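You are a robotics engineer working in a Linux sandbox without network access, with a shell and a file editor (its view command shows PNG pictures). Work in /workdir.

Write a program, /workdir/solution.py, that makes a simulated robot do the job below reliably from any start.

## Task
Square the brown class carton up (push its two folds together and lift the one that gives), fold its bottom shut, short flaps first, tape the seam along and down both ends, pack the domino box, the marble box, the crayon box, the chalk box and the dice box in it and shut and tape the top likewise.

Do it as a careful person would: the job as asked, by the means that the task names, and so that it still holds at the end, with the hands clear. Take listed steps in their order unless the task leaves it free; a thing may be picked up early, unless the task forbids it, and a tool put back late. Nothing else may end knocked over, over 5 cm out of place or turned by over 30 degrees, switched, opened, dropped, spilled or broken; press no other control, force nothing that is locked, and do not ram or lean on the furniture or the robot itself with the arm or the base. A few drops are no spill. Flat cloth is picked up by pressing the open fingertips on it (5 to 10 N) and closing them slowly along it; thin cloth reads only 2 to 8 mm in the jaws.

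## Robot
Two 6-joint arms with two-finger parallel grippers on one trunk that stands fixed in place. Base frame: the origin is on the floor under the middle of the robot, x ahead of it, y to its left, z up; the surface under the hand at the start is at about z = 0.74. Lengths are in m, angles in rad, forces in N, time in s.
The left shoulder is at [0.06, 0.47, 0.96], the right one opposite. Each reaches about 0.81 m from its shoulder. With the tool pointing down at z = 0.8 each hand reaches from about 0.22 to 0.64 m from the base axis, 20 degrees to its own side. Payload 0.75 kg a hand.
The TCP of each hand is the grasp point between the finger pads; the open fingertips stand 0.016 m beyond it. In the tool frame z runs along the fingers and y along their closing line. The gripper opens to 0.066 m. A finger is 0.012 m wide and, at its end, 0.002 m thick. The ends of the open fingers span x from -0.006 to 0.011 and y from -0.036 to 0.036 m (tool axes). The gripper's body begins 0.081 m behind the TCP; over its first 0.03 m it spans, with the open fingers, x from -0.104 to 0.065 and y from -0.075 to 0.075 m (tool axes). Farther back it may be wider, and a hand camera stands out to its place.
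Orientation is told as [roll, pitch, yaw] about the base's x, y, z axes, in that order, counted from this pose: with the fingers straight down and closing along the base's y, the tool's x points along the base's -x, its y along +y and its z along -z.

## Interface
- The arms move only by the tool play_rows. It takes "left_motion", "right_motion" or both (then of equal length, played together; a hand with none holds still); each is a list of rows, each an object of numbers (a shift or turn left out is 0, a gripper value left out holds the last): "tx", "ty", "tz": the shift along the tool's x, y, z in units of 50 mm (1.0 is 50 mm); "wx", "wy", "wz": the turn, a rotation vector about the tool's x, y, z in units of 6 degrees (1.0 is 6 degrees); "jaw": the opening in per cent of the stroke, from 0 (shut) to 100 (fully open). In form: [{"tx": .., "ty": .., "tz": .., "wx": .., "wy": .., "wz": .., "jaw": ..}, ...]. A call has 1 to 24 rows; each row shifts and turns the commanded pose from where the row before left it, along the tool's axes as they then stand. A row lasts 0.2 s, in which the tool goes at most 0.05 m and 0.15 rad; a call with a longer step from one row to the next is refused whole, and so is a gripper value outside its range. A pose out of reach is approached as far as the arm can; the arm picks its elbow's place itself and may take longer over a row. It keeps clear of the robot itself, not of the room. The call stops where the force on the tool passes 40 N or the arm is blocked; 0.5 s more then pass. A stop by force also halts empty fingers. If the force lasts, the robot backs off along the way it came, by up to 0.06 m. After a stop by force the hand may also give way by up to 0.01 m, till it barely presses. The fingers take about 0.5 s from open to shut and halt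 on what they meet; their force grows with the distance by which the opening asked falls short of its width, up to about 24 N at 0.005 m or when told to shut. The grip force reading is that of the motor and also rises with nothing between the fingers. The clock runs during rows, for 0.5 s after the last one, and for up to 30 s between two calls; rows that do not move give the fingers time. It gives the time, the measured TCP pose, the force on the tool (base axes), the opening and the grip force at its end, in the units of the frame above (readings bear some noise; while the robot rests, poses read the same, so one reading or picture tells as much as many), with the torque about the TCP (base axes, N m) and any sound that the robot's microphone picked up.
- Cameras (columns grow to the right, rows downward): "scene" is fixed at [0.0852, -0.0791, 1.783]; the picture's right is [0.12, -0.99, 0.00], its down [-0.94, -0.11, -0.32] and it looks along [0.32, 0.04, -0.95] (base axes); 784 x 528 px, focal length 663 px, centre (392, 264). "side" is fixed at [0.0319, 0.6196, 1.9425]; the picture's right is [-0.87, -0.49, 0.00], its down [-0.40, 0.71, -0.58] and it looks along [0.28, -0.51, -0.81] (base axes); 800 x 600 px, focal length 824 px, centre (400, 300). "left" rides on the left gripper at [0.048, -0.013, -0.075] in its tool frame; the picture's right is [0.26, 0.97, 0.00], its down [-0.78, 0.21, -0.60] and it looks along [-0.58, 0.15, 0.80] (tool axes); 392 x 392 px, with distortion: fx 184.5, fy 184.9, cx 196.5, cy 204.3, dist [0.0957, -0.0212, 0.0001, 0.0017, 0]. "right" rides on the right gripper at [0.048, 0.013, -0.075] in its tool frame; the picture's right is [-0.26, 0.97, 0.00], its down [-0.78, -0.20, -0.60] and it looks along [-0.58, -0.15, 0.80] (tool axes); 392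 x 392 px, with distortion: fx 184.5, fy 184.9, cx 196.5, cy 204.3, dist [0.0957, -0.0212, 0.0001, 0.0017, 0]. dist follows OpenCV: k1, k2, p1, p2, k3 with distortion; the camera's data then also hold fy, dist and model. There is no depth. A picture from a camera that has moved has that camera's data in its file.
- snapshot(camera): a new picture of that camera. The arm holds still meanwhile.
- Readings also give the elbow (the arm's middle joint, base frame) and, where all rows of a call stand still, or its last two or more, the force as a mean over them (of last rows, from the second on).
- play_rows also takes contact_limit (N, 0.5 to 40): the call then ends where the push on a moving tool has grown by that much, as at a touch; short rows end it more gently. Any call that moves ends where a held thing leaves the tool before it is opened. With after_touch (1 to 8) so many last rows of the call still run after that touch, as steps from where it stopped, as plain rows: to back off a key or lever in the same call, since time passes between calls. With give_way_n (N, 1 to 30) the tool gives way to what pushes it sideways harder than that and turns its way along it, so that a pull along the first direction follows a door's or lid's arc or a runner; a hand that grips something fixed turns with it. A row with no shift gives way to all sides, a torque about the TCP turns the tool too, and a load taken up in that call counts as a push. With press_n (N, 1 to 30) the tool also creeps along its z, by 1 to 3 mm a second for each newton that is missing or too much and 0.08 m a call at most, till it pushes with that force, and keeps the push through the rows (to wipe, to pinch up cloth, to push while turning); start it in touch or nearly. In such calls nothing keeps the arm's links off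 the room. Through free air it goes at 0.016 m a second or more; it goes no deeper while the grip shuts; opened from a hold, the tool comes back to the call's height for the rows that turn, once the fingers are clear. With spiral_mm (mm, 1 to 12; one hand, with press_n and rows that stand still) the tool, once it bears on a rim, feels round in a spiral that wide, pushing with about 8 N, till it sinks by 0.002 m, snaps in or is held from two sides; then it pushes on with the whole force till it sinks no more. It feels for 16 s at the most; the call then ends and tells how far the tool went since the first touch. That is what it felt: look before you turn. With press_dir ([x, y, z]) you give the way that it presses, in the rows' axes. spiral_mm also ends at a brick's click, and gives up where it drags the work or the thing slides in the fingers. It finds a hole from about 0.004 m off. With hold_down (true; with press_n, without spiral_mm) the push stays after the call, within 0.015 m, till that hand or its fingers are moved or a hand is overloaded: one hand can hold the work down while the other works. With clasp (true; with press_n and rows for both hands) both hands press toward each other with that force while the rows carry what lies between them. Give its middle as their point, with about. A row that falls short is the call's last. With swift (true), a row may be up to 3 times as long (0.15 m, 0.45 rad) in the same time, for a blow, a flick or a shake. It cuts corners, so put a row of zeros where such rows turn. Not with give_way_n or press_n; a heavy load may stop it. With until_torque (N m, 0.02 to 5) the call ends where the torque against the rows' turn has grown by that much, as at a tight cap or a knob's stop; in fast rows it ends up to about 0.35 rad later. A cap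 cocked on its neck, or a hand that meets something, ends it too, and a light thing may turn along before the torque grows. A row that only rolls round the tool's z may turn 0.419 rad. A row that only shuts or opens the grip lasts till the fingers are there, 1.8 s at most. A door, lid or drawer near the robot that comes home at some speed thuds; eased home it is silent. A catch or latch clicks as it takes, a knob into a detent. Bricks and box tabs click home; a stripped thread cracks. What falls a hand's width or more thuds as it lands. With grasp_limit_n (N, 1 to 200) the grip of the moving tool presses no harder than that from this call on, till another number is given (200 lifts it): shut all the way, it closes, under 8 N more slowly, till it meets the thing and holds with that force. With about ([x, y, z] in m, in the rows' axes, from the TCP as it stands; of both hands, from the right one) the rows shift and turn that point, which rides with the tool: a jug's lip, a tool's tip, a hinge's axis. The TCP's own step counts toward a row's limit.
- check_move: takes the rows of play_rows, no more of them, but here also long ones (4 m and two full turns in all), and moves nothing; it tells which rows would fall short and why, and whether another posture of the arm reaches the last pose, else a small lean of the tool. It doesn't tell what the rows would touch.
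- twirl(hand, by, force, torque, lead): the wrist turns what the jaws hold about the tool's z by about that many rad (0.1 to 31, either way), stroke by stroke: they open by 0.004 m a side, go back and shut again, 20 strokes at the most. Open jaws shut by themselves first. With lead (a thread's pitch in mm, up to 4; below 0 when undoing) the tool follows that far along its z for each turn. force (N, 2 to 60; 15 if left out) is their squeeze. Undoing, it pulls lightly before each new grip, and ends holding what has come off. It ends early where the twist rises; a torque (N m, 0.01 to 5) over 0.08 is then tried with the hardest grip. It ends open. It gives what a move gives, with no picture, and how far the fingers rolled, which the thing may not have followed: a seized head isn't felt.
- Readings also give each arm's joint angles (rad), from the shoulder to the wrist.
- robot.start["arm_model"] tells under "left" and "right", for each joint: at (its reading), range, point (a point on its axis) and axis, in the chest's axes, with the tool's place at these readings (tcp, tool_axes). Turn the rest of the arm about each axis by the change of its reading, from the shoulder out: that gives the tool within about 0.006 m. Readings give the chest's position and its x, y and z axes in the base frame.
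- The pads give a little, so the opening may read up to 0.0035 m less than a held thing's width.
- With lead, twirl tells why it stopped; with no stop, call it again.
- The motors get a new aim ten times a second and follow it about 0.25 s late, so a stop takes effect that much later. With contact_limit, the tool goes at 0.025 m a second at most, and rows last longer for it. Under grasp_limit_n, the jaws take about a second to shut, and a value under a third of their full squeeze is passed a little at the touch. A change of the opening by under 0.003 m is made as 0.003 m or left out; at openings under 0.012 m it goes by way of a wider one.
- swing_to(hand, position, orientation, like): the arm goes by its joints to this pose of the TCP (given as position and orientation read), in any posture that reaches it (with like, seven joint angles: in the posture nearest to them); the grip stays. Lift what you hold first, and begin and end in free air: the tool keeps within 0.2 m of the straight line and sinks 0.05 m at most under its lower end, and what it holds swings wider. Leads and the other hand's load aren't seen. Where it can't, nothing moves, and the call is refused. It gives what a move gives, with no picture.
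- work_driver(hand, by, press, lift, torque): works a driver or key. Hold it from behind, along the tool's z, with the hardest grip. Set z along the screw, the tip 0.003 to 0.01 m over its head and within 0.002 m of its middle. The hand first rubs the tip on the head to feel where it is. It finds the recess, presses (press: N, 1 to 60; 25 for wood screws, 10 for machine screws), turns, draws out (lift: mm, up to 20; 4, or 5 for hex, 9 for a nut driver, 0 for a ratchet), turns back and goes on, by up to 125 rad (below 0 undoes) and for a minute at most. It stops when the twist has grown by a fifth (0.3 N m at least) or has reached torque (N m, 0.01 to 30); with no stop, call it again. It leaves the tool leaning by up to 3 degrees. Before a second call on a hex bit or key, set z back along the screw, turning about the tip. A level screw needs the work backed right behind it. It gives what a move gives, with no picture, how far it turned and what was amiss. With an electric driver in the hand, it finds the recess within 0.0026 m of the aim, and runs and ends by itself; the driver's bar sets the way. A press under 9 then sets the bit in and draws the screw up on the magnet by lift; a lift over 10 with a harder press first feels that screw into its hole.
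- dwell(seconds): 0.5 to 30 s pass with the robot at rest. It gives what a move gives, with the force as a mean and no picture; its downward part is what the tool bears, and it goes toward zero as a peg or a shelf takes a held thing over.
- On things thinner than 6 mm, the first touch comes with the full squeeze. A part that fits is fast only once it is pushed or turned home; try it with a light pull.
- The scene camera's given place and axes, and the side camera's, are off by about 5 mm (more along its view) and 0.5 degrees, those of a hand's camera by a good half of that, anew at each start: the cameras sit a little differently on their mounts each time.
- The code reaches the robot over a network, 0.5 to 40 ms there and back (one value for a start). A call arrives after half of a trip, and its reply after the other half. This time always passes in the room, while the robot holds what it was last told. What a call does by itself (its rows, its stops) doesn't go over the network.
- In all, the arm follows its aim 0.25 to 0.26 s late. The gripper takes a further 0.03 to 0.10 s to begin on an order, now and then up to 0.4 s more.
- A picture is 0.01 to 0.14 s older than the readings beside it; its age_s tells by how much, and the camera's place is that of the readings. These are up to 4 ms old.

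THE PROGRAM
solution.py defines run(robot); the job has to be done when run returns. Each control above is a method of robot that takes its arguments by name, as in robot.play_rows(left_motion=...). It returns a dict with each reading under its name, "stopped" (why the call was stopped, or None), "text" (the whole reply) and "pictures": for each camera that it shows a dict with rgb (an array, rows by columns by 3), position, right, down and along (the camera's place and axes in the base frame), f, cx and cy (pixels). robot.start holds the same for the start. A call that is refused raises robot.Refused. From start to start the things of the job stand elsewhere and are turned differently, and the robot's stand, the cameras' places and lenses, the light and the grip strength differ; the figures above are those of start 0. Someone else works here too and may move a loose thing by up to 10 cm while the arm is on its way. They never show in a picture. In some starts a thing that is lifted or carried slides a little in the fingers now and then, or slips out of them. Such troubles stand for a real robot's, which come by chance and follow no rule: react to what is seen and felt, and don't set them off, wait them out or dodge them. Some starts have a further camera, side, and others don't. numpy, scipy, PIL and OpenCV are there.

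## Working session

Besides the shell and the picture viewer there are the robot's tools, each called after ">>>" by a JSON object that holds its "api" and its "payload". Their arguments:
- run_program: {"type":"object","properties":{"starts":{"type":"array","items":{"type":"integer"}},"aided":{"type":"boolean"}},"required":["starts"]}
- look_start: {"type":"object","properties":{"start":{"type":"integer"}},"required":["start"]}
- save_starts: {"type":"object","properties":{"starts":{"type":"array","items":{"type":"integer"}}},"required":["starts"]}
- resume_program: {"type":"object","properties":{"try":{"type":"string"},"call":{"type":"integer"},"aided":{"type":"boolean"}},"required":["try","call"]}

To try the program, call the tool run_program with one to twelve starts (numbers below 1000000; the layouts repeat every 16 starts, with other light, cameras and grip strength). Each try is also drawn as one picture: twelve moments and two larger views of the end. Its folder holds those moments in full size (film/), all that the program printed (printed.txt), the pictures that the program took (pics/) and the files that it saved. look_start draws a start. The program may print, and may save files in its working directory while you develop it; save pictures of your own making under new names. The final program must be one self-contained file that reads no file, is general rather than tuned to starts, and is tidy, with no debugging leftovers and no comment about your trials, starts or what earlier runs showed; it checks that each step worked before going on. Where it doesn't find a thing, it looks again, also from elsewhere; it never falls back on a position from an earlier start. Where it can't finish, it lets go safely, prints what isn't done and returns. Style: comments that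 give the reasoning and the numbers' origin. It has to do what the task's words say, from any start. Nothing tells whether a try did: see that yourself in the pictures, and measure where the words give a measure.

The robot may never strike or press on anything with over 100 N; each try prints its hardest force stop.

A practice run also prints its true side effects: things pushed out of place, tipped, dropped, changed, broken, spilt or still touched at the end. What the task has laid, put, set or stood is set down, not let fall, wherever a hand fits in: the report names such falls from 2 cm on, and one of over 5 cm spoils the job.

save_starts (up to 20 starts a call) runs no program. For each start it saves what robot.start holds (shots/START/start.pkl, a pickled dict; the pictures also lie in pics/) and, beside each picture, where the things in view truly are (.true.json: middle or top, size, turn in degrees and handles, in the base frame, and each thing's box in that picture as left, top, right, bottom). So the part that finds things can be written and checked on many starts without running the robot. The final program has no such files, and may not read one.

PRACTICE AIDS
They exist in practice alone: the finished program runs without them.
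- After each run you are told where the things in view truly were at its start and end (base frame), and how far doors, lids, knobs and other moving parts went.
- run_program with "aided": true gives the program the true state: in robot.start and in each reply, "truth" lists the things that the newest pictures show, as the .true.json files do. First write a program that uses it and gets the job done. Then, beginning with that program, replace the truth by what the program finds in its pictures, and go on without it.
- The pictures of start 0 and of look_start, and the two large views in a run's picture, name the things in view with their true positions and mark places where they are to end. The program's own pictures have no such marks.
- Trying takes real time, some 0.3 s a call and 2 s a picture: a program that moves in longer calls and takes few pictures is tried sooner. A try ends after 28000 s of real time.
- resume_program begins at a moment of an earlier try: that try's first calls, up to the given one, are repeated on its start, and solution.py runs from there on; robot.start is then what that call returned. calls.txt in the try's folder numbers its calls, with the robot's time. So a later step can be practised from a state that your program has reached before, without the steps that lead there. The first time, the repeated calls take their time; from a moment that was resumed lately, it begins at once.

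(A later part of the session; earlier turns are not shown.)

```bash
cd /workdir; ls; wc -l src/*.py; cat src/40_job.py | head -420
```

```text
dev
pics
runs
shots
solution.py
src
start0
v
    10 src/00_head.py
   374 src/10_arms.py
   213 src/20_things.py
   184 src/30_poses.py
   409 src/32_eyes.py
   206 src/35_tape.py
   999 src/40_job.py
  2395 total


# ---------------------------------------------------------------- the job
class Job:
    def __init__(self, robot):
        self.arms = Arms(robot)
        self.things = dict(BOUNDS)      # what the hands and the carton have to keep clear of
        self.eyes = Eyes(self.arms, self.things)
        self.blank = self.carton = self.gun = None
        self.gun_home = None            # where the gun is put back
        self.stroke = np.array([-0.005, -0.04])      # from and to which height the roller goes down an end
        self.load = None                # the hand that carries the gun or a box, and the way to put that back

    def clearance(self, points, but=()):
        return min(thing.distance(points) for name, thing in self.things.items() if name not in but)

    def hand_room(self, hand, poses, opening=STROKE):
        return min(reach(hand, poses), self.clearance(np.vstack([hand_points(pose, opening) for pose in poses]), ['beyond']))

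    def park(self, *hands):
        self.arms.travel({hand: PARKED[hand] for hand in hands or HANDS}, dict.fromkeys(hands or HANDS, 100))
        for hand in hands or HANDS:
            if np.linalg.norm(self.arms.missing(hand)) > 0.016:      # more than friction explains: the count of the rows is out
                self.arms.sent[hand] = self.arms.read_pose(hand)

    @staticmethod
    def clear_of(hand, pose, by):
        """The pose backed off along the fingers by this much, or as far as the arm allows; or else one above it."""
        choice = [backed(pose, by * part) for part in (1, 0.85, 0.7, 0.55, 0.4)] + [shifted(backed(pose, by * part), by * 0.6 * Z) for part in (0.25, 0)]
        return next((each for each in choice if reach(hand, [each], -1) > 0.004), pose)

    @staticmethod
    def raised(hand, pose, by):
        """The pose lifted by this much, or as far as the arm allows. If need be, the hand leans toward its shoulder
        as it rises, or is drawn that way."""
        inward = unit(level(SHOULDER[hand] - pose[0]))
        choice = ((pose[0] + by * part * Z + near * inward, turn(np.cross(Z, inward), by * pitch) @ pose[1])
                  for part in (1, 0.75, 0.5, 0.25) for near in (0, 0.02, 0.04, 0.07) for pitch in (0, 50, 100, 150))
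        return next((each for each in choice if reach(hand, [each], -1) > 0.004), pose)

    def arrive(self, goals, jaws, back=0.05, tolerance=0.003):
        """Travel to well behind the goals, take out the arms' errors nearer to them, and go in along the fingers."""
        self.arms.travel({hand: self.clear_of(hand, pose, back + 0.06) for hand, pose in goals.items()}, jaws)
        for hand in goals:
            self.arms.correct(hand)
        self.arms.follow({hand: [self.clear_of(hand, pose, back)] for hand, pose in goals.items()}, step=0.025)
        self.arms.settle(*goals, rounds=2, tolerance=tolerance)
        self.arms.follow({hand: [pose] for hand, pose in goals.items()}, step=0.02)
        self.arms.settle(*goals, rounds=2, tolerance=tolerance)

    def withdraw(self, *hands, by=0.11):
        for hand in hands:
            self.arms.yield_up(hand)
        self.arms.follow({hand: [self.clear_of(hand, self.arms.aim[hand], by)] for hand in hands}, step=0.02)

    def unload(self, hand):
        """Lift a hand that presses on the carton straight up: on a slant it would drag the carton along."""
        self.arms.yield_up(hand)
        self.arms.shift(hand, 0.035 * Z, step=0.012)
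        self.arms.settle(hand, rounds=1)

    def pinch(self, *hands):
        self.arms.grip(dict.fromkeys(hands, 0))
        for hand in hands:
            if not 0.0012 < self.arms.width(hand) < 0.012:
                raise Snag(f'the {hand} hand has no flap in its fingers')

    def drag(self, start, end, jaw):
        """Press the right hand on what lies just under the first pose, and take that along to the second: the
        fingertips hold better on it than it does on the table."""
        arms = self.arms
        self.arrive({'right': start}, {'right': jaw})
        arms.touch_down('right')
        sunk = Z * (arms.pose('right')[0] - start[0])[2]
        arms.go('right', shifted(start, sunk))
        arms.press('right', 12)
        self.note('pressed', sunk, arms.force('right'))
        arms.track(lambda part: {'right': shifted(between(start, end, part), sunk)}, np.linspace(0, 1, 7)[1:], pieces=3, free=Z)
        arms.settle('right', rounds=2, free=Z)
        self.withdraw('right')
        self.park('right')

    def survey(self):
        self.park()
        self.eyes.calibrate()
        self.things.update(self.eyes.goods(self.eyes.blank()))
        self.find_gun()

    # -------------------------------------------------------- squaring up
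    def stop_room(self, blank, ahead):
        return min(ROOM, self.hand_room('left', [stop_pose(blank, ahead, corner) for corner in (0, 50, 95)], 0))

    def stop_place(self, blank):
        return max((0, -0.015, 0.015), key=lambda ahead: self.stop_room(blank, ahead))

    def room_to_square(self, blank, floor=-1):
        def rooms():
            yield self.clearance(blank.footprint()) + 0.012
            yield self.hand_room('right', [lifter_pose(blank, 0), lifter_pose(blank, 97)])
            yield self.stop_room(blank, self.stop_place(blank))
            yield self.hand_room('right', self.tube_pinch(replace(blank, corner=45), 0, 35))
        return least_of(rooms(), floor)

    def make_room(self):
        """Slide the flat carton to where both folds can be reached and it can rise freely."""
        for _ in range(4):
            blank = self.blank
            if self.room_to_square(blank) > 0.8 * ROOM:
                return
            grid = itertools.product(np.arange(0.38, 0.5, 0.015), np.arange(-0.26, 0.0, 0.01), range(-110, -69, 5))
            places = sorted((Blank(np.array([x, y, 0]), yaw) for x, y, yaw in grid),
                            key=lambda b: np.linalg.norm(b.footprint() - blank.footprint()))
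            goal = roomiest(places, self.room_to_square, 'square the carton')
            self.note('slide', blank, goal, self.room_to_square(blank), self.room_to_square(goal))
            if self.room_to_square(blank) > max(0.004, self.room_to_square(goal) - 0.01):
                return
            self.slide_flat(goal)

    def slide_flat(self, goal):
        self.drag(*(tip_at(at.at(0.09, z=0.028), frame(lean(at.u, 5), at.u)) for at in (self.blank, goal)), 100)
        self.blank = replace(goal, corner=self.blank.corner)
        self.see_blank()

    def see_blank(self):
        self.blank = self.blank and self.eyes.tube(self.blank)
        if not self.blank or self.blank.corner < 10:
            self.blank = self.eyes.blank()

    def opened(self):
        """Whether the carton stands open so far that the hand gets at its flap over the deck."""
        return self.blank.corner > 30 and max(self.hand_room('right', self.tube_pinch(self.blank, tilt, 45)) for tilt in (10, 0, -15)) > 0.003

    def push_folds(self, blank):
        """Fingertips that drag on the table would wedge there, so those of the right hand travel just over it."""
        arms = self.arms
        arms.go('right', shifted(lifter_pose(blank, blank.corner), Z * (arms.pose('right')[0][2] + 0.0035 - lifter_pose(blank, 0)[0][2])))
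        arms.settle('right', tolerance=0.002, rounds=3)
        slack = arms.force('right') @ blank.u
        for _ in range(16):
            arms.follow({'left': [arms.aim['left']], 'right': [shifted(arms.aim['right'], -0.007 * blank.u)]})
            self.note('push', *[(arms.force(hand) @ blank.u, arms.force(hand)[2], arms.missing(hand) @ blank.u, arms.pose(hand)[0][2]) for hand in HANDS])
            if arms.force('right')[2] > 9:
                raise Snag('the fingers have climbed onto the fold')
            if arms.force('right') @ blank.u - max(slack, 0) > 12:
                return
            arms.correct('right', free=blank.u)
            arms.correct('left', free=Z, gain=0.6)
        raise Snag('the folds were not felt between the hands')

    def square(self):
        """The left hand stops one fold, the right hand pushes the other one toward it and lifts it as it gives."""
        self.see_blank()
        if self.opened():
            return
        self.make_room()
        # The card's thickness makes a flat carton look open by 10 degrees, and the fingers must not pass over the fold.
        arms, blank = self.arms, replace(self.blank, corner=max(0, self.blank.corner - 15))
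        ahead = self.stop_place(blank)
        goals = {'left': stop_pose(blank, ahead), 'right': lifter_pose(blank, 0)}
        arms.travel({hand: shifted(pose, 0.09 * Z) for hand, pose in goals.items()}, {'left': 0, 'right': 100})
        arms.follow({hand: [shifted(pose, 0.02 * Z)] for hand, pose in goals.items()})
        arms.settle(*HANDS, rounds=2)
        arms.touch_down(*HANDS)
        self.note('down', arms.pose('left')[0], arms.force('left'), arms.pose('right')[0], arms.force('right'))
        flat = blank.corner < 8
        if flat:
            self.push_folds(blank)
        else:       # it gives at once, with nothing to feel; the stop and the fingers take up 24 mm of play
            arms.go('right', shifted(lifter_pose(blank, blank.corner), -0.024 * blank.u), step=0.012)
        # The fingers rise with the fold, for it would bind if it had to slide on them, and ease off if the push grows.
        felt = {'left': arms.pose('left')[0] - goals['left'][0], 'right': arms.pose('right')[0] - lifter_pose(blank, blank.corner)[0]}
        push = max(0.013, -arms.missing('right') @ blank.u)
        radius = WIDTH - push
        for corner in np.arange(blank.corner + 5, 101, 5):
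            spoke = blank.u * cos(corner) + Z * sin(corner)
            poses = {'right': lifter_pose(blank, corner, radius)}
            if corner > 30:
                poses['left'] = stop_pose(blank, ahead, corner)
            arms.follow({hand: [shifted(pose, felt[hand])] for hand, pose in poses.items()}, step=0.01)
            if flat and corner < 25 and arms.force('right') @ spoke < 4:
                raise Snag('the fingers have slipped off the fold')
            if 25 < corner < 70 and arms.force('right') @ blank.u > 13.5:      # an opening carton takes about 7 N here
                arms.go('right', shifted(lifter_pose(blank, 5, WIDTH + 0.005), felt['right']), step=0.012)
                raise Snag('the carton rises without opening')
            if corner > 75 and arms.missing('left')[2] > 0.035:
                raise Snag('the left hand does not get up the wall')
            for hand in poses:
                arms.correct(hand, free=spoke if hand == 'right' else None, gain=0.6, limit=0.055)
            # Once the fold is up, half the push does; the whole of it would keep the soft left arm down on the table.
            eased = WIDTH - max(0.013, push * np.interp(corner, (15, 30), (1, 0.5)))
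            radius = max(eased, radius + np.clip(0.001 * (arms.force('right') @ spoke - 12), 0, 0.006)) if corner > 15 else radius
        # Opened past square and kept there, the creases hold it up against its own weight.
        arms.wait(20)
        for corner in range(90, 29, -10):
            arms.go('right', shifted(lifter_pose(blank, corner), felt['right'] - 0.025 * Z + 0.0004 * (90 - corner) * blank.u), step=0.012)
        arms.follow({'left': [backed(arms.aim['left'], 0.08)], 'right': [backed(arms.aim['right'], 0.1)]}, step=0.02)
        self.park()
        self.blank = self.eyes.tube(replace(blank, corner=45))
        if not self.opened():
            raise Snag('the carton has not opened')

    @staticmethod
    def tube_pinch(tube, tilt, bend):
        """Fingers astride the uppermost bottom flap of the lying tube, straight above its centre of weight. The flap is
        level when they go round it. They bend it up, or their grip would press the tube flat. The three poses of that."""
        hinge = tube.at(WIDTH / 2 * cos(tube.corner), -WALL / 2, 0.002 + WIDTH * sin(tube.corner))
        up = Z * sin(bend) - tube.ahead * cos(bend)
        axes = frame(-up * cos(tilt) - tube.u * sin(tilt), tube.u)
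        astride = hinge - tube.ahead * (FLAP - 0.022), axes
        return [backed(astride, 0.06), astride, (hinge + up * (FLAP - 0.022), axes)]

    def room_to_hold(self, carton, floor=-1):
        def rooms():
            yield self.clearance(carton.footprint()) + 0.005
            for hand, pose in haul_poses(carton).items():
                yield reach(hand, [backed(pose, 0.05), pose])
        return least_of(rooms(), floor)

    def stand_up(self):
        """Take the tube by a bottom flap and stand it on its top flaps, so that the bottom is uppermost."""
        if self.carton:
            return      # the last try has left it standing after all
        self.square()
        arms, tube = self.arms, self.blank
        along = -WIDTH / 2 * cos(tube.corner)

        def path(option):
            tilt, bend, carton = option
            poses = self.tube_pinch(tube, tilt, bend)
            point, axes = pinch_pose(carton, 'far', along, tilt, 0)
            start, end = poses[-1], (point, axes @ turn(Z, 180))
            for part in np.linspace(0, 1, 9):
                point, axes = between(start, end, part)
                # The tube's lowest edge swings through below the hand and has to stay over the table.
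                hang = (1.7 * FLAP + WALL) * sin(90 * part) + WIDTH * sin(tube.corner) * cos(90 * part)
                poses.append((point + Z * max(0.025, TABLE + hang + 0.03 - point[2]), axes))
            return poses + [end]

        def room(option, floor):
            def rooms():
                yield self.clearance(option[2].footprint()) / 2
                poses = path(option)
                yield self.hand_room('right', poses + [backed(poses[-1], 0.04)])
            return least_of(rooms(), floor)

        # Relieved of its own weight, the tube opens by some 10 degrees more.
        places = Carton(np.array([0.4, -0.18, 0]), -55, RIM_ON_FLAPS, tube.corner + 11).nearby(0.05, 15)
        option = roomiest(((tilt, bend, carton) for carton in places for bend in (20, 30, 38, 45) for tilt in (10, 20, 0, -15)),
                          room, 'stand the carton up', enough=0.02)
        self.note('stand', option, room(option, -1))
        poses = path(option)
        arms.travel({'right': shifted(poses[0], 0.09 * Z)}, {'right': 100})
        arms.go('right', poses[0])
        arms.settle('right', rounds=2)
        arms.go('right', poses[1], step=0.02)
        arms.go('right', shifted(poses[2], 0.004 * Z), step=0.012)
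        arms.settle('right', rounds=2)
        self.pinch('right')
        arms.follow({'right': poses[3:-1]}, step=0.025)
        if arms.force('right')[2] > 15:
            raise Snag('the carton has caught on the table')
        arms.settle('right', rounds=2)
        arms.go('right', poses[-1], step=0.008)
        arms.settle('right', rounds=2, free=Z)
        self.leave(option[2], 'right')

    def leave(self, carton, *hands):
        """Let go of the carton, which should now be like this, and see how it is. The hands first rise off the flaps,
        for an arm lags on its way up, and a finger would hook the short flap."""
        self.carton = carton
        self.arms.let_go(dict.fromkeys(hands, 100))
        self.arms.follow({hand: [self.raised(hand, backed(self.arms.aim[hand], 0.015), 0.06)] for hand in hands}, step=0.02)
        self.arms.follow({hand: [self.clear_of(hand, self.arms.aim[hand], 0.07)] for hand in hands})
        self.park(*hands)
        self.carton = self.eyes.carton(carton)

    def take_hold(self, hands=HANDS):
        poses = haul_poses(self.carton)
        self.arrive({hand: poses[hand] for hand in hands}, dict.fromkeys(hands, 100), tolerance=0.005)
        self.pinch(*hands)

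    def haul(self, goal, hands=HANDS, lift=0.0, pieces=2):
        """With the long flaps in hand, bring the carton to the goal's place, corner angle and flap angles."""
        start = self.carton

        def poses(part):
            carton = start.toward(goal, part)
            both = haul_poses(replace(carton, rim=carton.rim + lift * min(1, 4 * part, 4 - 4 * part)))
            return {hand: both[hand] for hand in hands}

        self.arms.track(poses, np.linspace(0, 1, 9)[1:], pieces, limit=0.025)
        self.carton = goal

    def fetch(self):
        """Have the right hand drag the carton to where the left hand can take hold of it too."""
        for _ in range(3):
            if self.room_to_hold(self.carton) > 0.012:
                return
            places = replace(self.carton, middle=np.array([0.38, -0.16, 0]), yaw=-45).nearby(0.04)
            goal = roomiest(places, self.room_to_hold, 'hold the carton', enough=0.03)
            self.note('fetch', goal, self.room_to_hold(goal))
            self.take_hold(['right'])
            self.haul(goal, ['right'], pieces=3)
            self.arms.settle('right', rounds=2, limit=0.025)
            self.leave(goal, 'right')
        raise Snag('the carton is out of the left hand\'s reach')

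    def spread_and_leave(self):
        """Bend the long flaps outward, out of the way; card keeps about half of a bend."""
        self.haul(self.carton.folded(-32, *SIDES))
        self.check('spread')
        self.haul(self.carton.folded(-13, *SIDES), pieces=1)
        self.arms.settle(*HANDS, rounds=2, limit=0.025)
        self.leave(self.carton, *HANDS)

    def room_to_shut(self, carton, floor=-1):
        def rooms():
            yield self.clearance(carton.footprint()) + 0.008
            yield reach('left', [folder_pose(carton, angle) for angle in range(-12, 59, 14)], 0)
            for pose in straddle_pose(carton), anchor_pose(carton, 90), end_pusher_pose(carton, 'left', 115):
                yield reach('left', [pose])
            for pose in end_pusher_pose(carton, 'right', -15), span_pose(carton, 0.06):
                yield reach('right', [pose])
            yield gun_room(carton, TOP, 0.13)
            yield gun_room(carton, END, 0) - 0.05       # the carton may turn by 10 degrees while it is shut
        return least_of(rooms(), floor)

    def bench(self, rim):
        """The place at which the carton is shut and taped: both hands and the gun have to reach it."""
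        best = roomiest(Carton(np.array([0.36, -0.162, 0]), -52, rim).nearby(0.04, 10), self.room_to_shut, 'shut the carton', enough=0.022)
        self.note('bench', best, self.room_to_shut(best))
        return best

    def keep_at_bench(self, needed):
        """The light carton wanders as it is worked on, and is brought back when that leaves too little room."""
        goal = replace(self.bench(self.carton.rim), corner=self.carton.corner, flaps=self.carton.flaps)
        goal.yaw = near_angle(goal.yaw, self.carton.yaw)
        needed = min(needed, self.room_to_shut(goal) - 0.008)
        self.note('room', self.room_to_shut(self.carton), needed)
        if max(self.carton.flaps[side] for side in SIDES) > 20:
            self.slide(goal, lambda carton: self.room_to_shut(carton) > needed)
        for _ in range(2):
            if self.room_to_shut(self.carton) > needed:
                return
            self.fetch()
            self.take_hold()
            self.haul(goal, lift=0.01)
            self.arms.settle(*HANDS, rounds=2, free=Z, limit=0.025)
            self.leave(goal, *HANDS)

    def shear(self, corner):
        """Hold the standing carton at this corner angle for a while."""
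        start = self.carton
        goal = roomiest(replace(start, corner=corner).nearby(), lambda goal, floor: least_of(
            (self.room_to_hold(start.toward(goal, part), floor) for part in (1, 0.6)), floor), 'pull the carton square')
        self.note('shear', self.room_to_hold(start), goal, self.room_to_hold(goal))
        self.haul(goal, pieces=3)
        self.arms.settle(*HANDS, rounds=2, limit=0.025)
        self.check('sheared')
        self.arms.wait(30)
        self.haul(replace(self.carton, corner=90), pieces=3)

    def true_up(self):
        """The creases spring back to a slant, at which the push on the short flaps would flatten the carton. Pulled
        as far past square and kept there, they settle near square. The long flaps are then spread."""
        past = 47
        for attempt in range(5):
            slant = 90 - self.carton.corner
            if abs(slant) < 6 and max(self.carton.flaps[side] for side in SIDES) < -6:
                return
            self.fetch()
            self.take_hold()
            if abs(slant) >= 6:
                # A crease keeps about three quarters of any further bend.
                past = min(past + slant / 0.75, 60) if attempt and slant > 0 else past
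                self.shear(90 + (past if slant > 0 else -35))
            self.haul(replace(self.bench(self.carton.rim), flaps=self.carton.flaps), lift=0.012)
            self.spread_and_leave()
        raise Snag('the carton does not stay square')

    # -------------------------------------------------------- shutting
    def fold_short_flaps(self):
        """Both at once, so that the two pushes cancel and the light carton stays where it is."""
        self.keep_at_bench(0.004)
        arms, carton = self.arms, self.carton

        def poses(angle):
            return {end: end_pusher_pose(carton, end, angle) for end in ENDS}

        self.arrive(poses(min(carton.flaps[end] for end in ENDS) - 15), dict.fromkeys(HANDS, 50))
        # Card keeps more of a sharper bend, but the boxes leave room for only 20 degrees past level.
        for angles in np.array_split(np.linspace(-5, 110 if carton.rim == RIM_ON_BOTTOM else 115, 13), 5):
            arms.track(poses, angles)
            if max(arms.force(hand)[2] for hand in HANDS) > 18:
                raise Snag('a short flap does not give')
        arms.settle(*HANDS, rounds=2)
        self.check('short in')
        arms.wait(30)
        arms.track(poses, (100, 80, 60, 45))
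        self.withdraw(*HANDS)
        self.park()
        self.carton = self.eyes.carton(carton.folded(68, *ENDS))
        if min(self.carton.flaps[end] for end in ENDS) < 45:
            raise Snag('a short flap has not stayed down')

    def crease_far_flap(self):
        """The far flap is creased in the left hand's grip, since a push would only shove the carton along."""
        arms, carton = self.arms, self.carton
        self.arrive({'left': folder_pose(carton, carton.flaps['far'])}, {'left': 100})
        self.pinch('left')

        def folder(angle):
            return {'left': folder_pose(carton, angle)}

        arms.track(folder, np.linspace(carton.flaps['far'], 58, 10)[1:], pieces=3, limit=0.025)
        self.check('far in')
        arms.wait(4)
        arms.track(folder, (48, 38), limit=0.025)
        arms.let_go({'left': 70})
        self.carton = carton.folded(90, *ENDS).folded(35, 'far')
```

```bash
cd /workdir; cat src/00_head.py src/10_arms.py
```

```text
"""Square up a carton, shut and tape its bottom, pack five boxes in it, and shut and tape its top."""
import itertools
from dataclasses import dataclass, field, replace
from functools import cached_property, partial

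import cv2
import numpy as np
from scipy.optimize import least_squares
from scipy.spatial.transform import Rotation

# ---------------------------------------------------------------- geometry
# Lengths are in m and angles in degrees, except for joints (rad). A pose is (TCP, tool axes as columns).
X, Y, Z = np.eye(3)
HANDS = ('left', 'right')
TABLE = 0.74
TIP = 0.016          # the fingertips stand this far beyond the TCP
STROKE = 0.066       # the widest opening
FULL_GRIP = 200      # the grasp limit that means none


class Snag(Exception):
    """A step cannot be planned or did not go as planned."""


def sin(deg):
    return np.sin(np.radians(deg))


def cos(deg):
    return np.cos(np.radians(deg))


def unit(v):
    return np.asarray(v, float) / np.linalg.norm(v)


def way(deg):
    """The level direction at this bearing from the base's x."""
    return np.array([cos(deg), sin(deg), 0.0])


def bearing(v):
    return np.degrees(np.arctan2(v[1], v[0]))


def level(v):
    return np.array([v[0], v[1], 0.0])


def near_angle(deg, ref, period=360):
    return ref + (deg - ref + period / 2) % period - period / 2


def turn(axis, deg):
    k = np.cross(np.eye(3), unit(axis))
    return np.eye(3) + sin(deg) * k + (1 - cos(deg)) * k @ k


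CUBE = np.array(list(itertools.product((-0.5, 0.5), repeat=3)))
CIRCLE = np.array([way(deg) for deg in range(0, 360, 30)])


def cuboid(middle, yaw, size):
    return middle + (CUBE * size) @ turn(Z, yaw).T


def lean(toward, deg):
    """The tool's z when the hand's body leans this way from upright."""
    return -Z * cos(deg) - unit(toward) * sin(deg)


def frame(z, x):
    """Tool axes with this z, and x (the hand camera's side) as near to the given way as can be."""
    z = unit(z)
    x = unit(x - z * (z @ x))
    return np.column_stack([x, np.cross(z, x), z])


def tip_at(point, axes, side=0.0):
    """The pose that puts a fingertip, `side` from the middle along the tool's y, at this point."""
    return point - axes[:, 2] * TIP - axes[:, 1] * side, axes


def shifted(pose, by):
    return pose[0] + by, pose[1]


def backed(pose, by):
    return shifted(pose, -by * pose[1][:, 2])


def between(a, b, part):
    twist = Rotation.from_matrix(a[1].T @ b[1]).as_rotvec()
    return a[0] + (b[0] - a[0]) * part, a[1] @ Rotation.from_rotvec(twist * part).as_matrix()


def rows_needed(a, b, step):
    """A row turns by 4 rad for each metre of its step, and stays under the robot's limit of 0.15 rad."""
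    angle = np.arccos(np.clip((np.trace(a[1].T @ b[1]) - 1) / 2, -1, 1))
    return int(max(1, np.ceil(np.linalg.norm(b[0] - a[0]) / step), np.ceil(angle / np.clip(4 * step, 0.05, 0.14))))


# ---------------------------------------------------------------- the arm's kinematics
# Link lengths and joint ranges as robot.start["arm_model"] gives them; the third of the seven joints is fixed.
SHOULDER = {'left': np.array([0.06, 0.47, 0.96]), 'right': np.array([0.06, -0.47, 0.96])}
MIRROR = {'left': -1.0, 'right': 1.0}
ELBOW = np.array([0.06, 0.0, 0.3])
UPPER_ARM, FOREARM, WRIST_TO_TCP = np.linalg.norm(ELBOW), 0.3, 0.2
ELBOW_SET = np.arctan2(ELBOW[0], ELBOW[2])
JOINT_LOW = np.array([-3.054, -1.815, 0.035, -3.054, -1.8326, -3.054])
JOINT_HIGH = np.array([3.054, 1.2217, 3.1067, 3.054, 2.199, 3.054])
TOOL_IN_WRIST = np.array([[0, 0, 1.0], [0, 1, 0], [-1, 0, 0]])
TOOL_DOWN = np.diag([-1.0, 1, -1])


def spin(axis, rad):
    c, s, i, j = np.cos(rad), np.sin(rad), (axis + 1) % 3, (axis + 2) % 3
    m = np.eye(3)
    m[i, i], m[i, j], m[j, i], m[j, j] = c, -s, s, c
    return m


def forward(hand, q):
    s = MIRROR[hand]
    upper = spin(2, s * q[0]) @ spin(1, q[1])
    fore = upper @ spin(1, q[2] - np.pi / 2)
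    axes = fore @ spin(0, s * q[3]) @ spin(1, q[4]) @ spin(0, s * q[5]) @ TOOL_IN_WRIST
    return SHOULDER[hand] + upper @ ELBOW + fore[:, 0] * FOREARM + axes[:, 2] * WRIST_TO_TCP, axes


def inverse(hand, pose, near=None):
    """The joints for a pose, whatever their ranges, or None. The wrist can take a pose in two ways: the one nearer
    to `near` is given, or else the usual one, unless the wrist is nearly straight and would be wound up twice."""
    s, d = MIRROR[hand], pose[0] - pose[1][:, 2] * WRIST_TO_TCP - SHOULDER[hand]
    far = np.linalg.norm(d)
    if not 0.05 < far < UPPER_ARM + FOREARM - 0.001:
        return None
    yaw = np.arctan2(d[1], d[0])
    pitch = np.arctan2(np.hypot(d[0], d[1]), d[2]) - ELBOW_SET - np.arccos(
        (UPPER_ARM ** 2 + far ** 2 - FOREARM ** 2) / (2 * UPPER_ARM * far))
    bend = np.pi + ELBOW_SET - np.arccos((UPPER_ARM ** 2 + FOREARM ** 2 - far ** 2) / (2 * UPPER_ARM * FOREARM))
    m = (spin(2, yaw) @ spin(1, pitch + bend - np.pi / 2)).T @ pose[1] @ TOOL_IN_WRIST.T
    both = [np.array([s * yaw, pitch, bend, s * np.arctan2(k * m[1, 0], -k * m[2, 0]),
                      k * np.arccos(np.clip(m[0, 0], -1, 1)), s * np.arctan2(k * m[0, 1], k * m[0, 2])]) for k in (1, -1)]
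    if near is None:
        return both[bool(both[0][4] < 0.8 and abs(both[0][3]) + abs(both[0][5]) > 4.4)]
    return min((near_angle(q, near, 2 * np.pi) for q in both), key=lambda q: np.abs(q - near).sum())


def reach(hand, poses, least_bend=0.25):
    """The room (m) that is left to the arm along these poses: to full stretch, to being folded up against its own
    shoulder, to the joints' ends and to a straight wrist (0.1 rad counts as 0.02 m). Below zero, it cannot do them."""
    room, q = 1.0, None
    for pose in poses:
        far = np.linalg.norm(pose[0] - pose[1][:, 2] * WRIST_TO_TCP - SHOULDER[hand])
        room = min(room, 0.602 - far, far - 0.145)
        q = inverse(hand, pose, q)
        if q is not None:
            room = min(room, 0.2 * min((q - JOINT_LOW).min(), (JOINT_HIGH - q).min(), abs(q[4]) - least_bend))
    return room


def hand_points(pose, opening):
    """Points on the hull of the gripper: fingers, rail, both cameras and wrist housing (sizes from its data sheet)."""
    w, rail = opening / 2, 0.075
    finger = [(x * back / 0.08, w + 0.002 + 0.45 * back, TIP - back) for back in (0, 0.015, 0.03, 0.045, 0.06, 0.08) for x in (-0.018, 0.018)]
    half = finger + [(0.025, rail, -0.083), (-0.025, rail, -0.083), (0.025, rail, -0.11), (-0.025, rail, -0.11),
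                     (0.062, 0.02, -0.072), (0.062, 0.02, -0.11), (-0.06, 0.022, -0.085), (-0.104, 0.022, -0.088),
                     (-0.104, 0.022, -0.125), (0.03, 0.03, -0.16), (-0.03, 0.03, -0.16), (0.03, 0.03, -0.22), (-0.03, 0.03, -0.22)]
    return pose[0] + np.vstack([half, np.multiply(half, (1, -1, 1))]) @ pose[1].T


class Arms:
    """Moves the two arms. The joints are soft, so each hand has an aim (where the tool is to be) and a bias
    (how far beyond the aim the motors are sent), which grows with what the readings show to be missing.
    All poses are true ones, in which the joints' offsets are allowed for, except for what is read and sent."""

    def __init__(self, robot):
        self.robot, self.reply, self.sounds = robot, robot.start, []
        self.sent, self.aim, self.bias = {}, {}, {}
        self.squeeze = FULL_GRIP
        self.offsets = {hand: np.zeros(6) for hand in HANDS}
        for hand in HANDS:
            self.sent[hand] = self.read_pose(hand)
            self.yield_up(hand)

    def read_pose(self, hand):
        axes = Rotation.from_euler('xyz', self.reply[hand + '_orientation']).as_matrix() @ TOOL_DOWN
        return np.array(self.reply[hand + '_position']), axes

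    def joints(self, hand):
        return np.array(self.reply[hand + '_joint angles'])[[0, 1, 3, 4, 5, 6]] + self.offsets[hand]

    def pose(self, hand):
        return forward(hand, self.joints(hand))

    def force(self, hand):
        return np.array(self.reply[hand + '_contact_force'])

    def width(self, hand):
        return self.reply[hand + '_grip_width']

    def missing(self, hand):
        return self.aim[hand][0] - self.pose(hand)[0]

    def call(self, name, **arguments):
        try:
            reply = getattr(self.robot, name)(**arguments)
        except self.robot.Refused as refusal:
            raise Snag(str(refusal)) from refusal
        if 'left_position' in reply:
            self.reply = reply
        for line in reply['text'].splitlines():
            if line.startswith('heard:'):
                self.sounds += [word.strip() for word in line[len('heard:'):].split(',')]
        return reply

    def wait(self, seconds):
        self.call('dwell', seconds=seconds)

    def yield_up(self, hand):
        """Aim at where the tool is: the next move takes the load off it."""
        self.aim[hand], self.bias[hand] = self.pose(hand), (np.zeros(3), np.eye(3))

    def posture(self, hand, pose, near):
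        """The joints for the pose with the bias on it, or with as much of the bias as the arm can reach."""
        shift, twist = self.bias[hand]
        full = pose[0] + shift, twist @ pose[1]
        for part in (1, 0.75, 0.5, 0.25, 0):
            joints = inverse(hand, between(pose, full, part), near)
            if joints is not None:
                return joints
        raise Snag(f'the {hand} arm does not reach {pose[0].round(2)}')

    def follow(self, paths, jaws=None, step=0.03, **options):
        """Take each hand through its poses (the same number for both), in straight lines of `step` a row."""
        rows, last, joints = {hand: [] for hand in paths}, dict(self.sent), {hand: self.joints(hand) for hand in paths}
        for poses in zip(*paths.values()):
            joints = {hand: self.posture(hand, pose, joints[hand]) for hand, pose in zip(paths, poses)}
            goals = {hand: forward(hand, np.clip(joints[hand] - self.offsets[hand], JOINT_LOW + 0.01, JOINT_HIGH - 0.01)) for hand in paths}
            count = max(rows_needed(last[hand], goal, step) for hand, goal in goals.items())
            for hand, goal in goals.items():
                rows[hand] += [between(last[hand], goal, (i + 1) / count) for i in range(count)]
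                last[hand] = goal
        for first in range(0, len(next(iter(rows.values()))), 24):
            self.play({hand: rows[hand][first:first + 24] for hand in paths}, jaws or {}, options)
        for hand in paths:
            self.aim[hand] = paths[hand][-1]

    def play(self, rows, jaws, options):
        motions, ends = {}, {}
        for hand, poses in rows.items():
            motion = motions[hand + '_motion'] = []
            for (p0, r0), (p1, r1) in zip([self.sent[hand]] + poses, poses):
                twist = Rotation.from_matrix(r0.T @ r1).as_rotvec(degrees=True) / 6
                motion.append(dict(zip(('tx', 'ty', 'tz', 'wx', 'wy', 'wz'), map(float, [*r0.T @ (p1 - p0) / 0.05, *twist]))))
            if hand in jaws:
                motion[0]['jaw'] = float(jaws[hand])
            ends[hand] = poses[-1]
        reply = self.call('play_rows', **motions, **options)
        self.sent.update(ends)
        short = [hand for hand in rows if hand + ' hand out of reach' in reply['text']]
        if reply['stopped'] or short:
            # The robot then counts on from where the tool is; after a stop it does so for both hands.
            for hand in HANDS if reply['stopped'] else short:
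                self.sent[hand] = self.read_pose(hand)
                self.yield_up(hand)
            raise Snag(reply['stopped'] or f'the {short[0]} arm fell short of its pose')

    def go(self, hand, pose, jaw=None, **options):
        self.follow({hand: [pose]}, None if jaw is None else {hand: jaw}, **options)

    def shift(self, hand, by, **options):
        self.go(hand, shifted(self.aim[hand], by), **options)

    def grip(self, jaws, newtons=FULL_GRIP):
        options, self.squeeze = {'grasp_limit_n': newtons} if newtons != self.squeeze else {}, newtons
        self.follow({hand: [self.aim[hand]] for hand in jaws}, jaws, **options)

    def let_go(self, jaws):
        """Take the load off first, or the hands would spring away as the fingers open; but keep what makes up for
        the arm's own sag, or they would drop onto the table."""
        for hand in jaws:
            lift = np.clip(self.bias[hand][0][2], 0, 0.012)
            self.aim[hand], self.bias[hand] = self.pose(hand), (lift * Z, np.eye(3))
        self.follow({hand: [self.aim[hand]] for hand in jaws}, step=0.01)
        try:
            self.grip(jaws)
        except Snag:        # a jolt has stopped the call, and with it the fingers
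            self.grip(jaws)

    def correct(self, hand, free=None, gain=0.8, limit=0.045):
        """Add what is missing to the bias, but not along `free`, the way in which the hand bears on something."""
        shift, twist = self.bias[hand]
        error = self.missing(hand)
        if free is not None:
            error = error - free * (free @ error)
        shift = shift + gain * error
        off = Rotation.from_matrix(self.aim[hand][1] @ self.pose(hand)[1].T).as_rotvec()
        twist = (Rotation.from_rotvec(gain * off) * Rotation.from_matrix(twist)).as_rotvec()
        self.bias[hand] = (shift * min(1, limit / (np.linalg.norm(shift) + 1e-9)),
                           Rotation.from_rotvec(twist * min(1, 0.12 / (np.linalg.norm(twist) + 1e-9))).as_matrix())
        return np.linalg.norm(error)

    def settle(self, *hands, tolerance=0.003, rounds=4, free=None, limit=0.045):
        """Creep onto the aim. Returns how far the worse hand still is from it."""
        for done in range(rounds + 1):
            before = dict(self.bias)
            error = max([self.correct(hand, free, limit=limit) for hand in hands])
            if error < tolerance or done == rounds:
                self.bias = before
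                return error
            self.follow({hand: [self.aim[hand]] for hand in hands}, step=0.01)

    def track(self, poses_at, values, pieces=1, step=0.012, free=None, limit=0.045):
        """Follow {hand: pose} = poses_at(value) through the values under load, correcting after each piece."""
        for piece in np.array_split(np.asarray(values, float), pieces):
            poses = [poses_at(value) for value in piece]
            self.follow({hand: [p[hand] for p in poses] for hand in poses[0]}, step=step)
            for hand in poses[0]:
                self.correct(hand, free, limit=limit)

    def press(self, hand, newtons, limit=0.055):
        """Send the hand on downward until it reads this force; a stretched arm gives about 2 mm a newton."""
        for _ in range(7):
            lack = newtons - self.force(hand)[2]
            shift, twist = self.bias[hand]
            if self.missing(hand)[2] > 0.015:
                raise Snag(f'there is nothing under the {hand} hand to press on')
            if lack < 1 or shift[2] <= -limit:
                return
            self.bias[hand] = shift - Z * min(0.0018 * lack, 0.012), twist
            self.go(hand, self.aim[hand], step=0.006)

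    def touch_down(self, *hands):
        """Sink onto what is just below. Friction in the joints is steady on the way, so a rise in force is the touch."""
        self.follow({hand: [shifted(self.aim[hand], -0.006 * Z)] for hand in hands}, step=0.006)
        free = {hand: self.force(hand)[2] for hand in hands}
        for _ in range(12):
            sinking = [hand for hand in hands if self.force(hand)[2] - free[hand] < 3]
            if not sinking:
                return
            self.follow({hand: [shifted(self.aim[hand], -0.003 * Z)] for hand in sinking})
        raise Snag('nothing was felt under the hand')

    def glide(self, ways, jaws, step):
        """From one posture to another joint by joint, which keeps to the joints' ranges, never below the straight line."""
        count = int(np.ceil(max(np.abs(end - start).max() for start, end in ways.values()) / 0.11)) + 1
        paths = {hand: [] for hand in ways}
        for (hand, (start, end)), part in itertools.product(ways.items(), np.arange(1, count + 1) / count):
            pose = forward(hand, start + (end - start) * part)
            raised = shifted(pose, Z * max(0, between(forward(hand, start), forward(hand, end), part)[0][2] - pose[0][2]))
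            paths[hand].append(raised if reach(hand, [raised]) > 0 else pose)
        self.follow(paths, jaws, step)

    def swing(self, hand, joints):
        """Returns whether the robot has found a way to this posture."""
        joints = joints - self.offsets[hand]
        position, axes = forward(hand, joints)
        try:
            self.call('swing_to', hand=hand, position=position.tolist(), like=np.insert(joints, 2, 0).tolist(),
                      orientation=Rotation.from_matrix(axes @ TOOL_DOWN).as_euler('xyz').tolist())
        except Snag:
            return False
        self.sent[hand] = position, axes
        return True

    def travel(self, goals, jaws=None, step=0.045):
        """Through free air. Rows lose their way where the wrist is straight, so the arm swings across that."""
        ways = {}
        for hand, goal in goals.items():
            self.bias[hand], offsets = (np.zeros(3), np.eye(3)), self.offsets[hand]
            start, end = inverse(hand, self.sent[hand], self.joints(hand) - offsets), inverse(hand, goal)
            if end is None:
                raise Snag(f'the {hand} arm does not reach {goal[0].round(2)}')
            start = self.joints(hand) if start is None else start + offsets
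            if (start - offsets)[4] * (end - offsets)[4] < 0:
                parts = (abs(start - offsets)[4] + np.array([-0.2, 0.2])) / abs(end - start)[4]
                before, beyond = start + np.outer(parts.clip(0, 1), end - start)
                self.glide({hand: (start, before)}, jaws, step)
                start = beyond if self.swing(hand, beyond) else before
            ways[hand] = start, end
        self.glide(ways, jaws, step)
        self.aim.update(goals)
```

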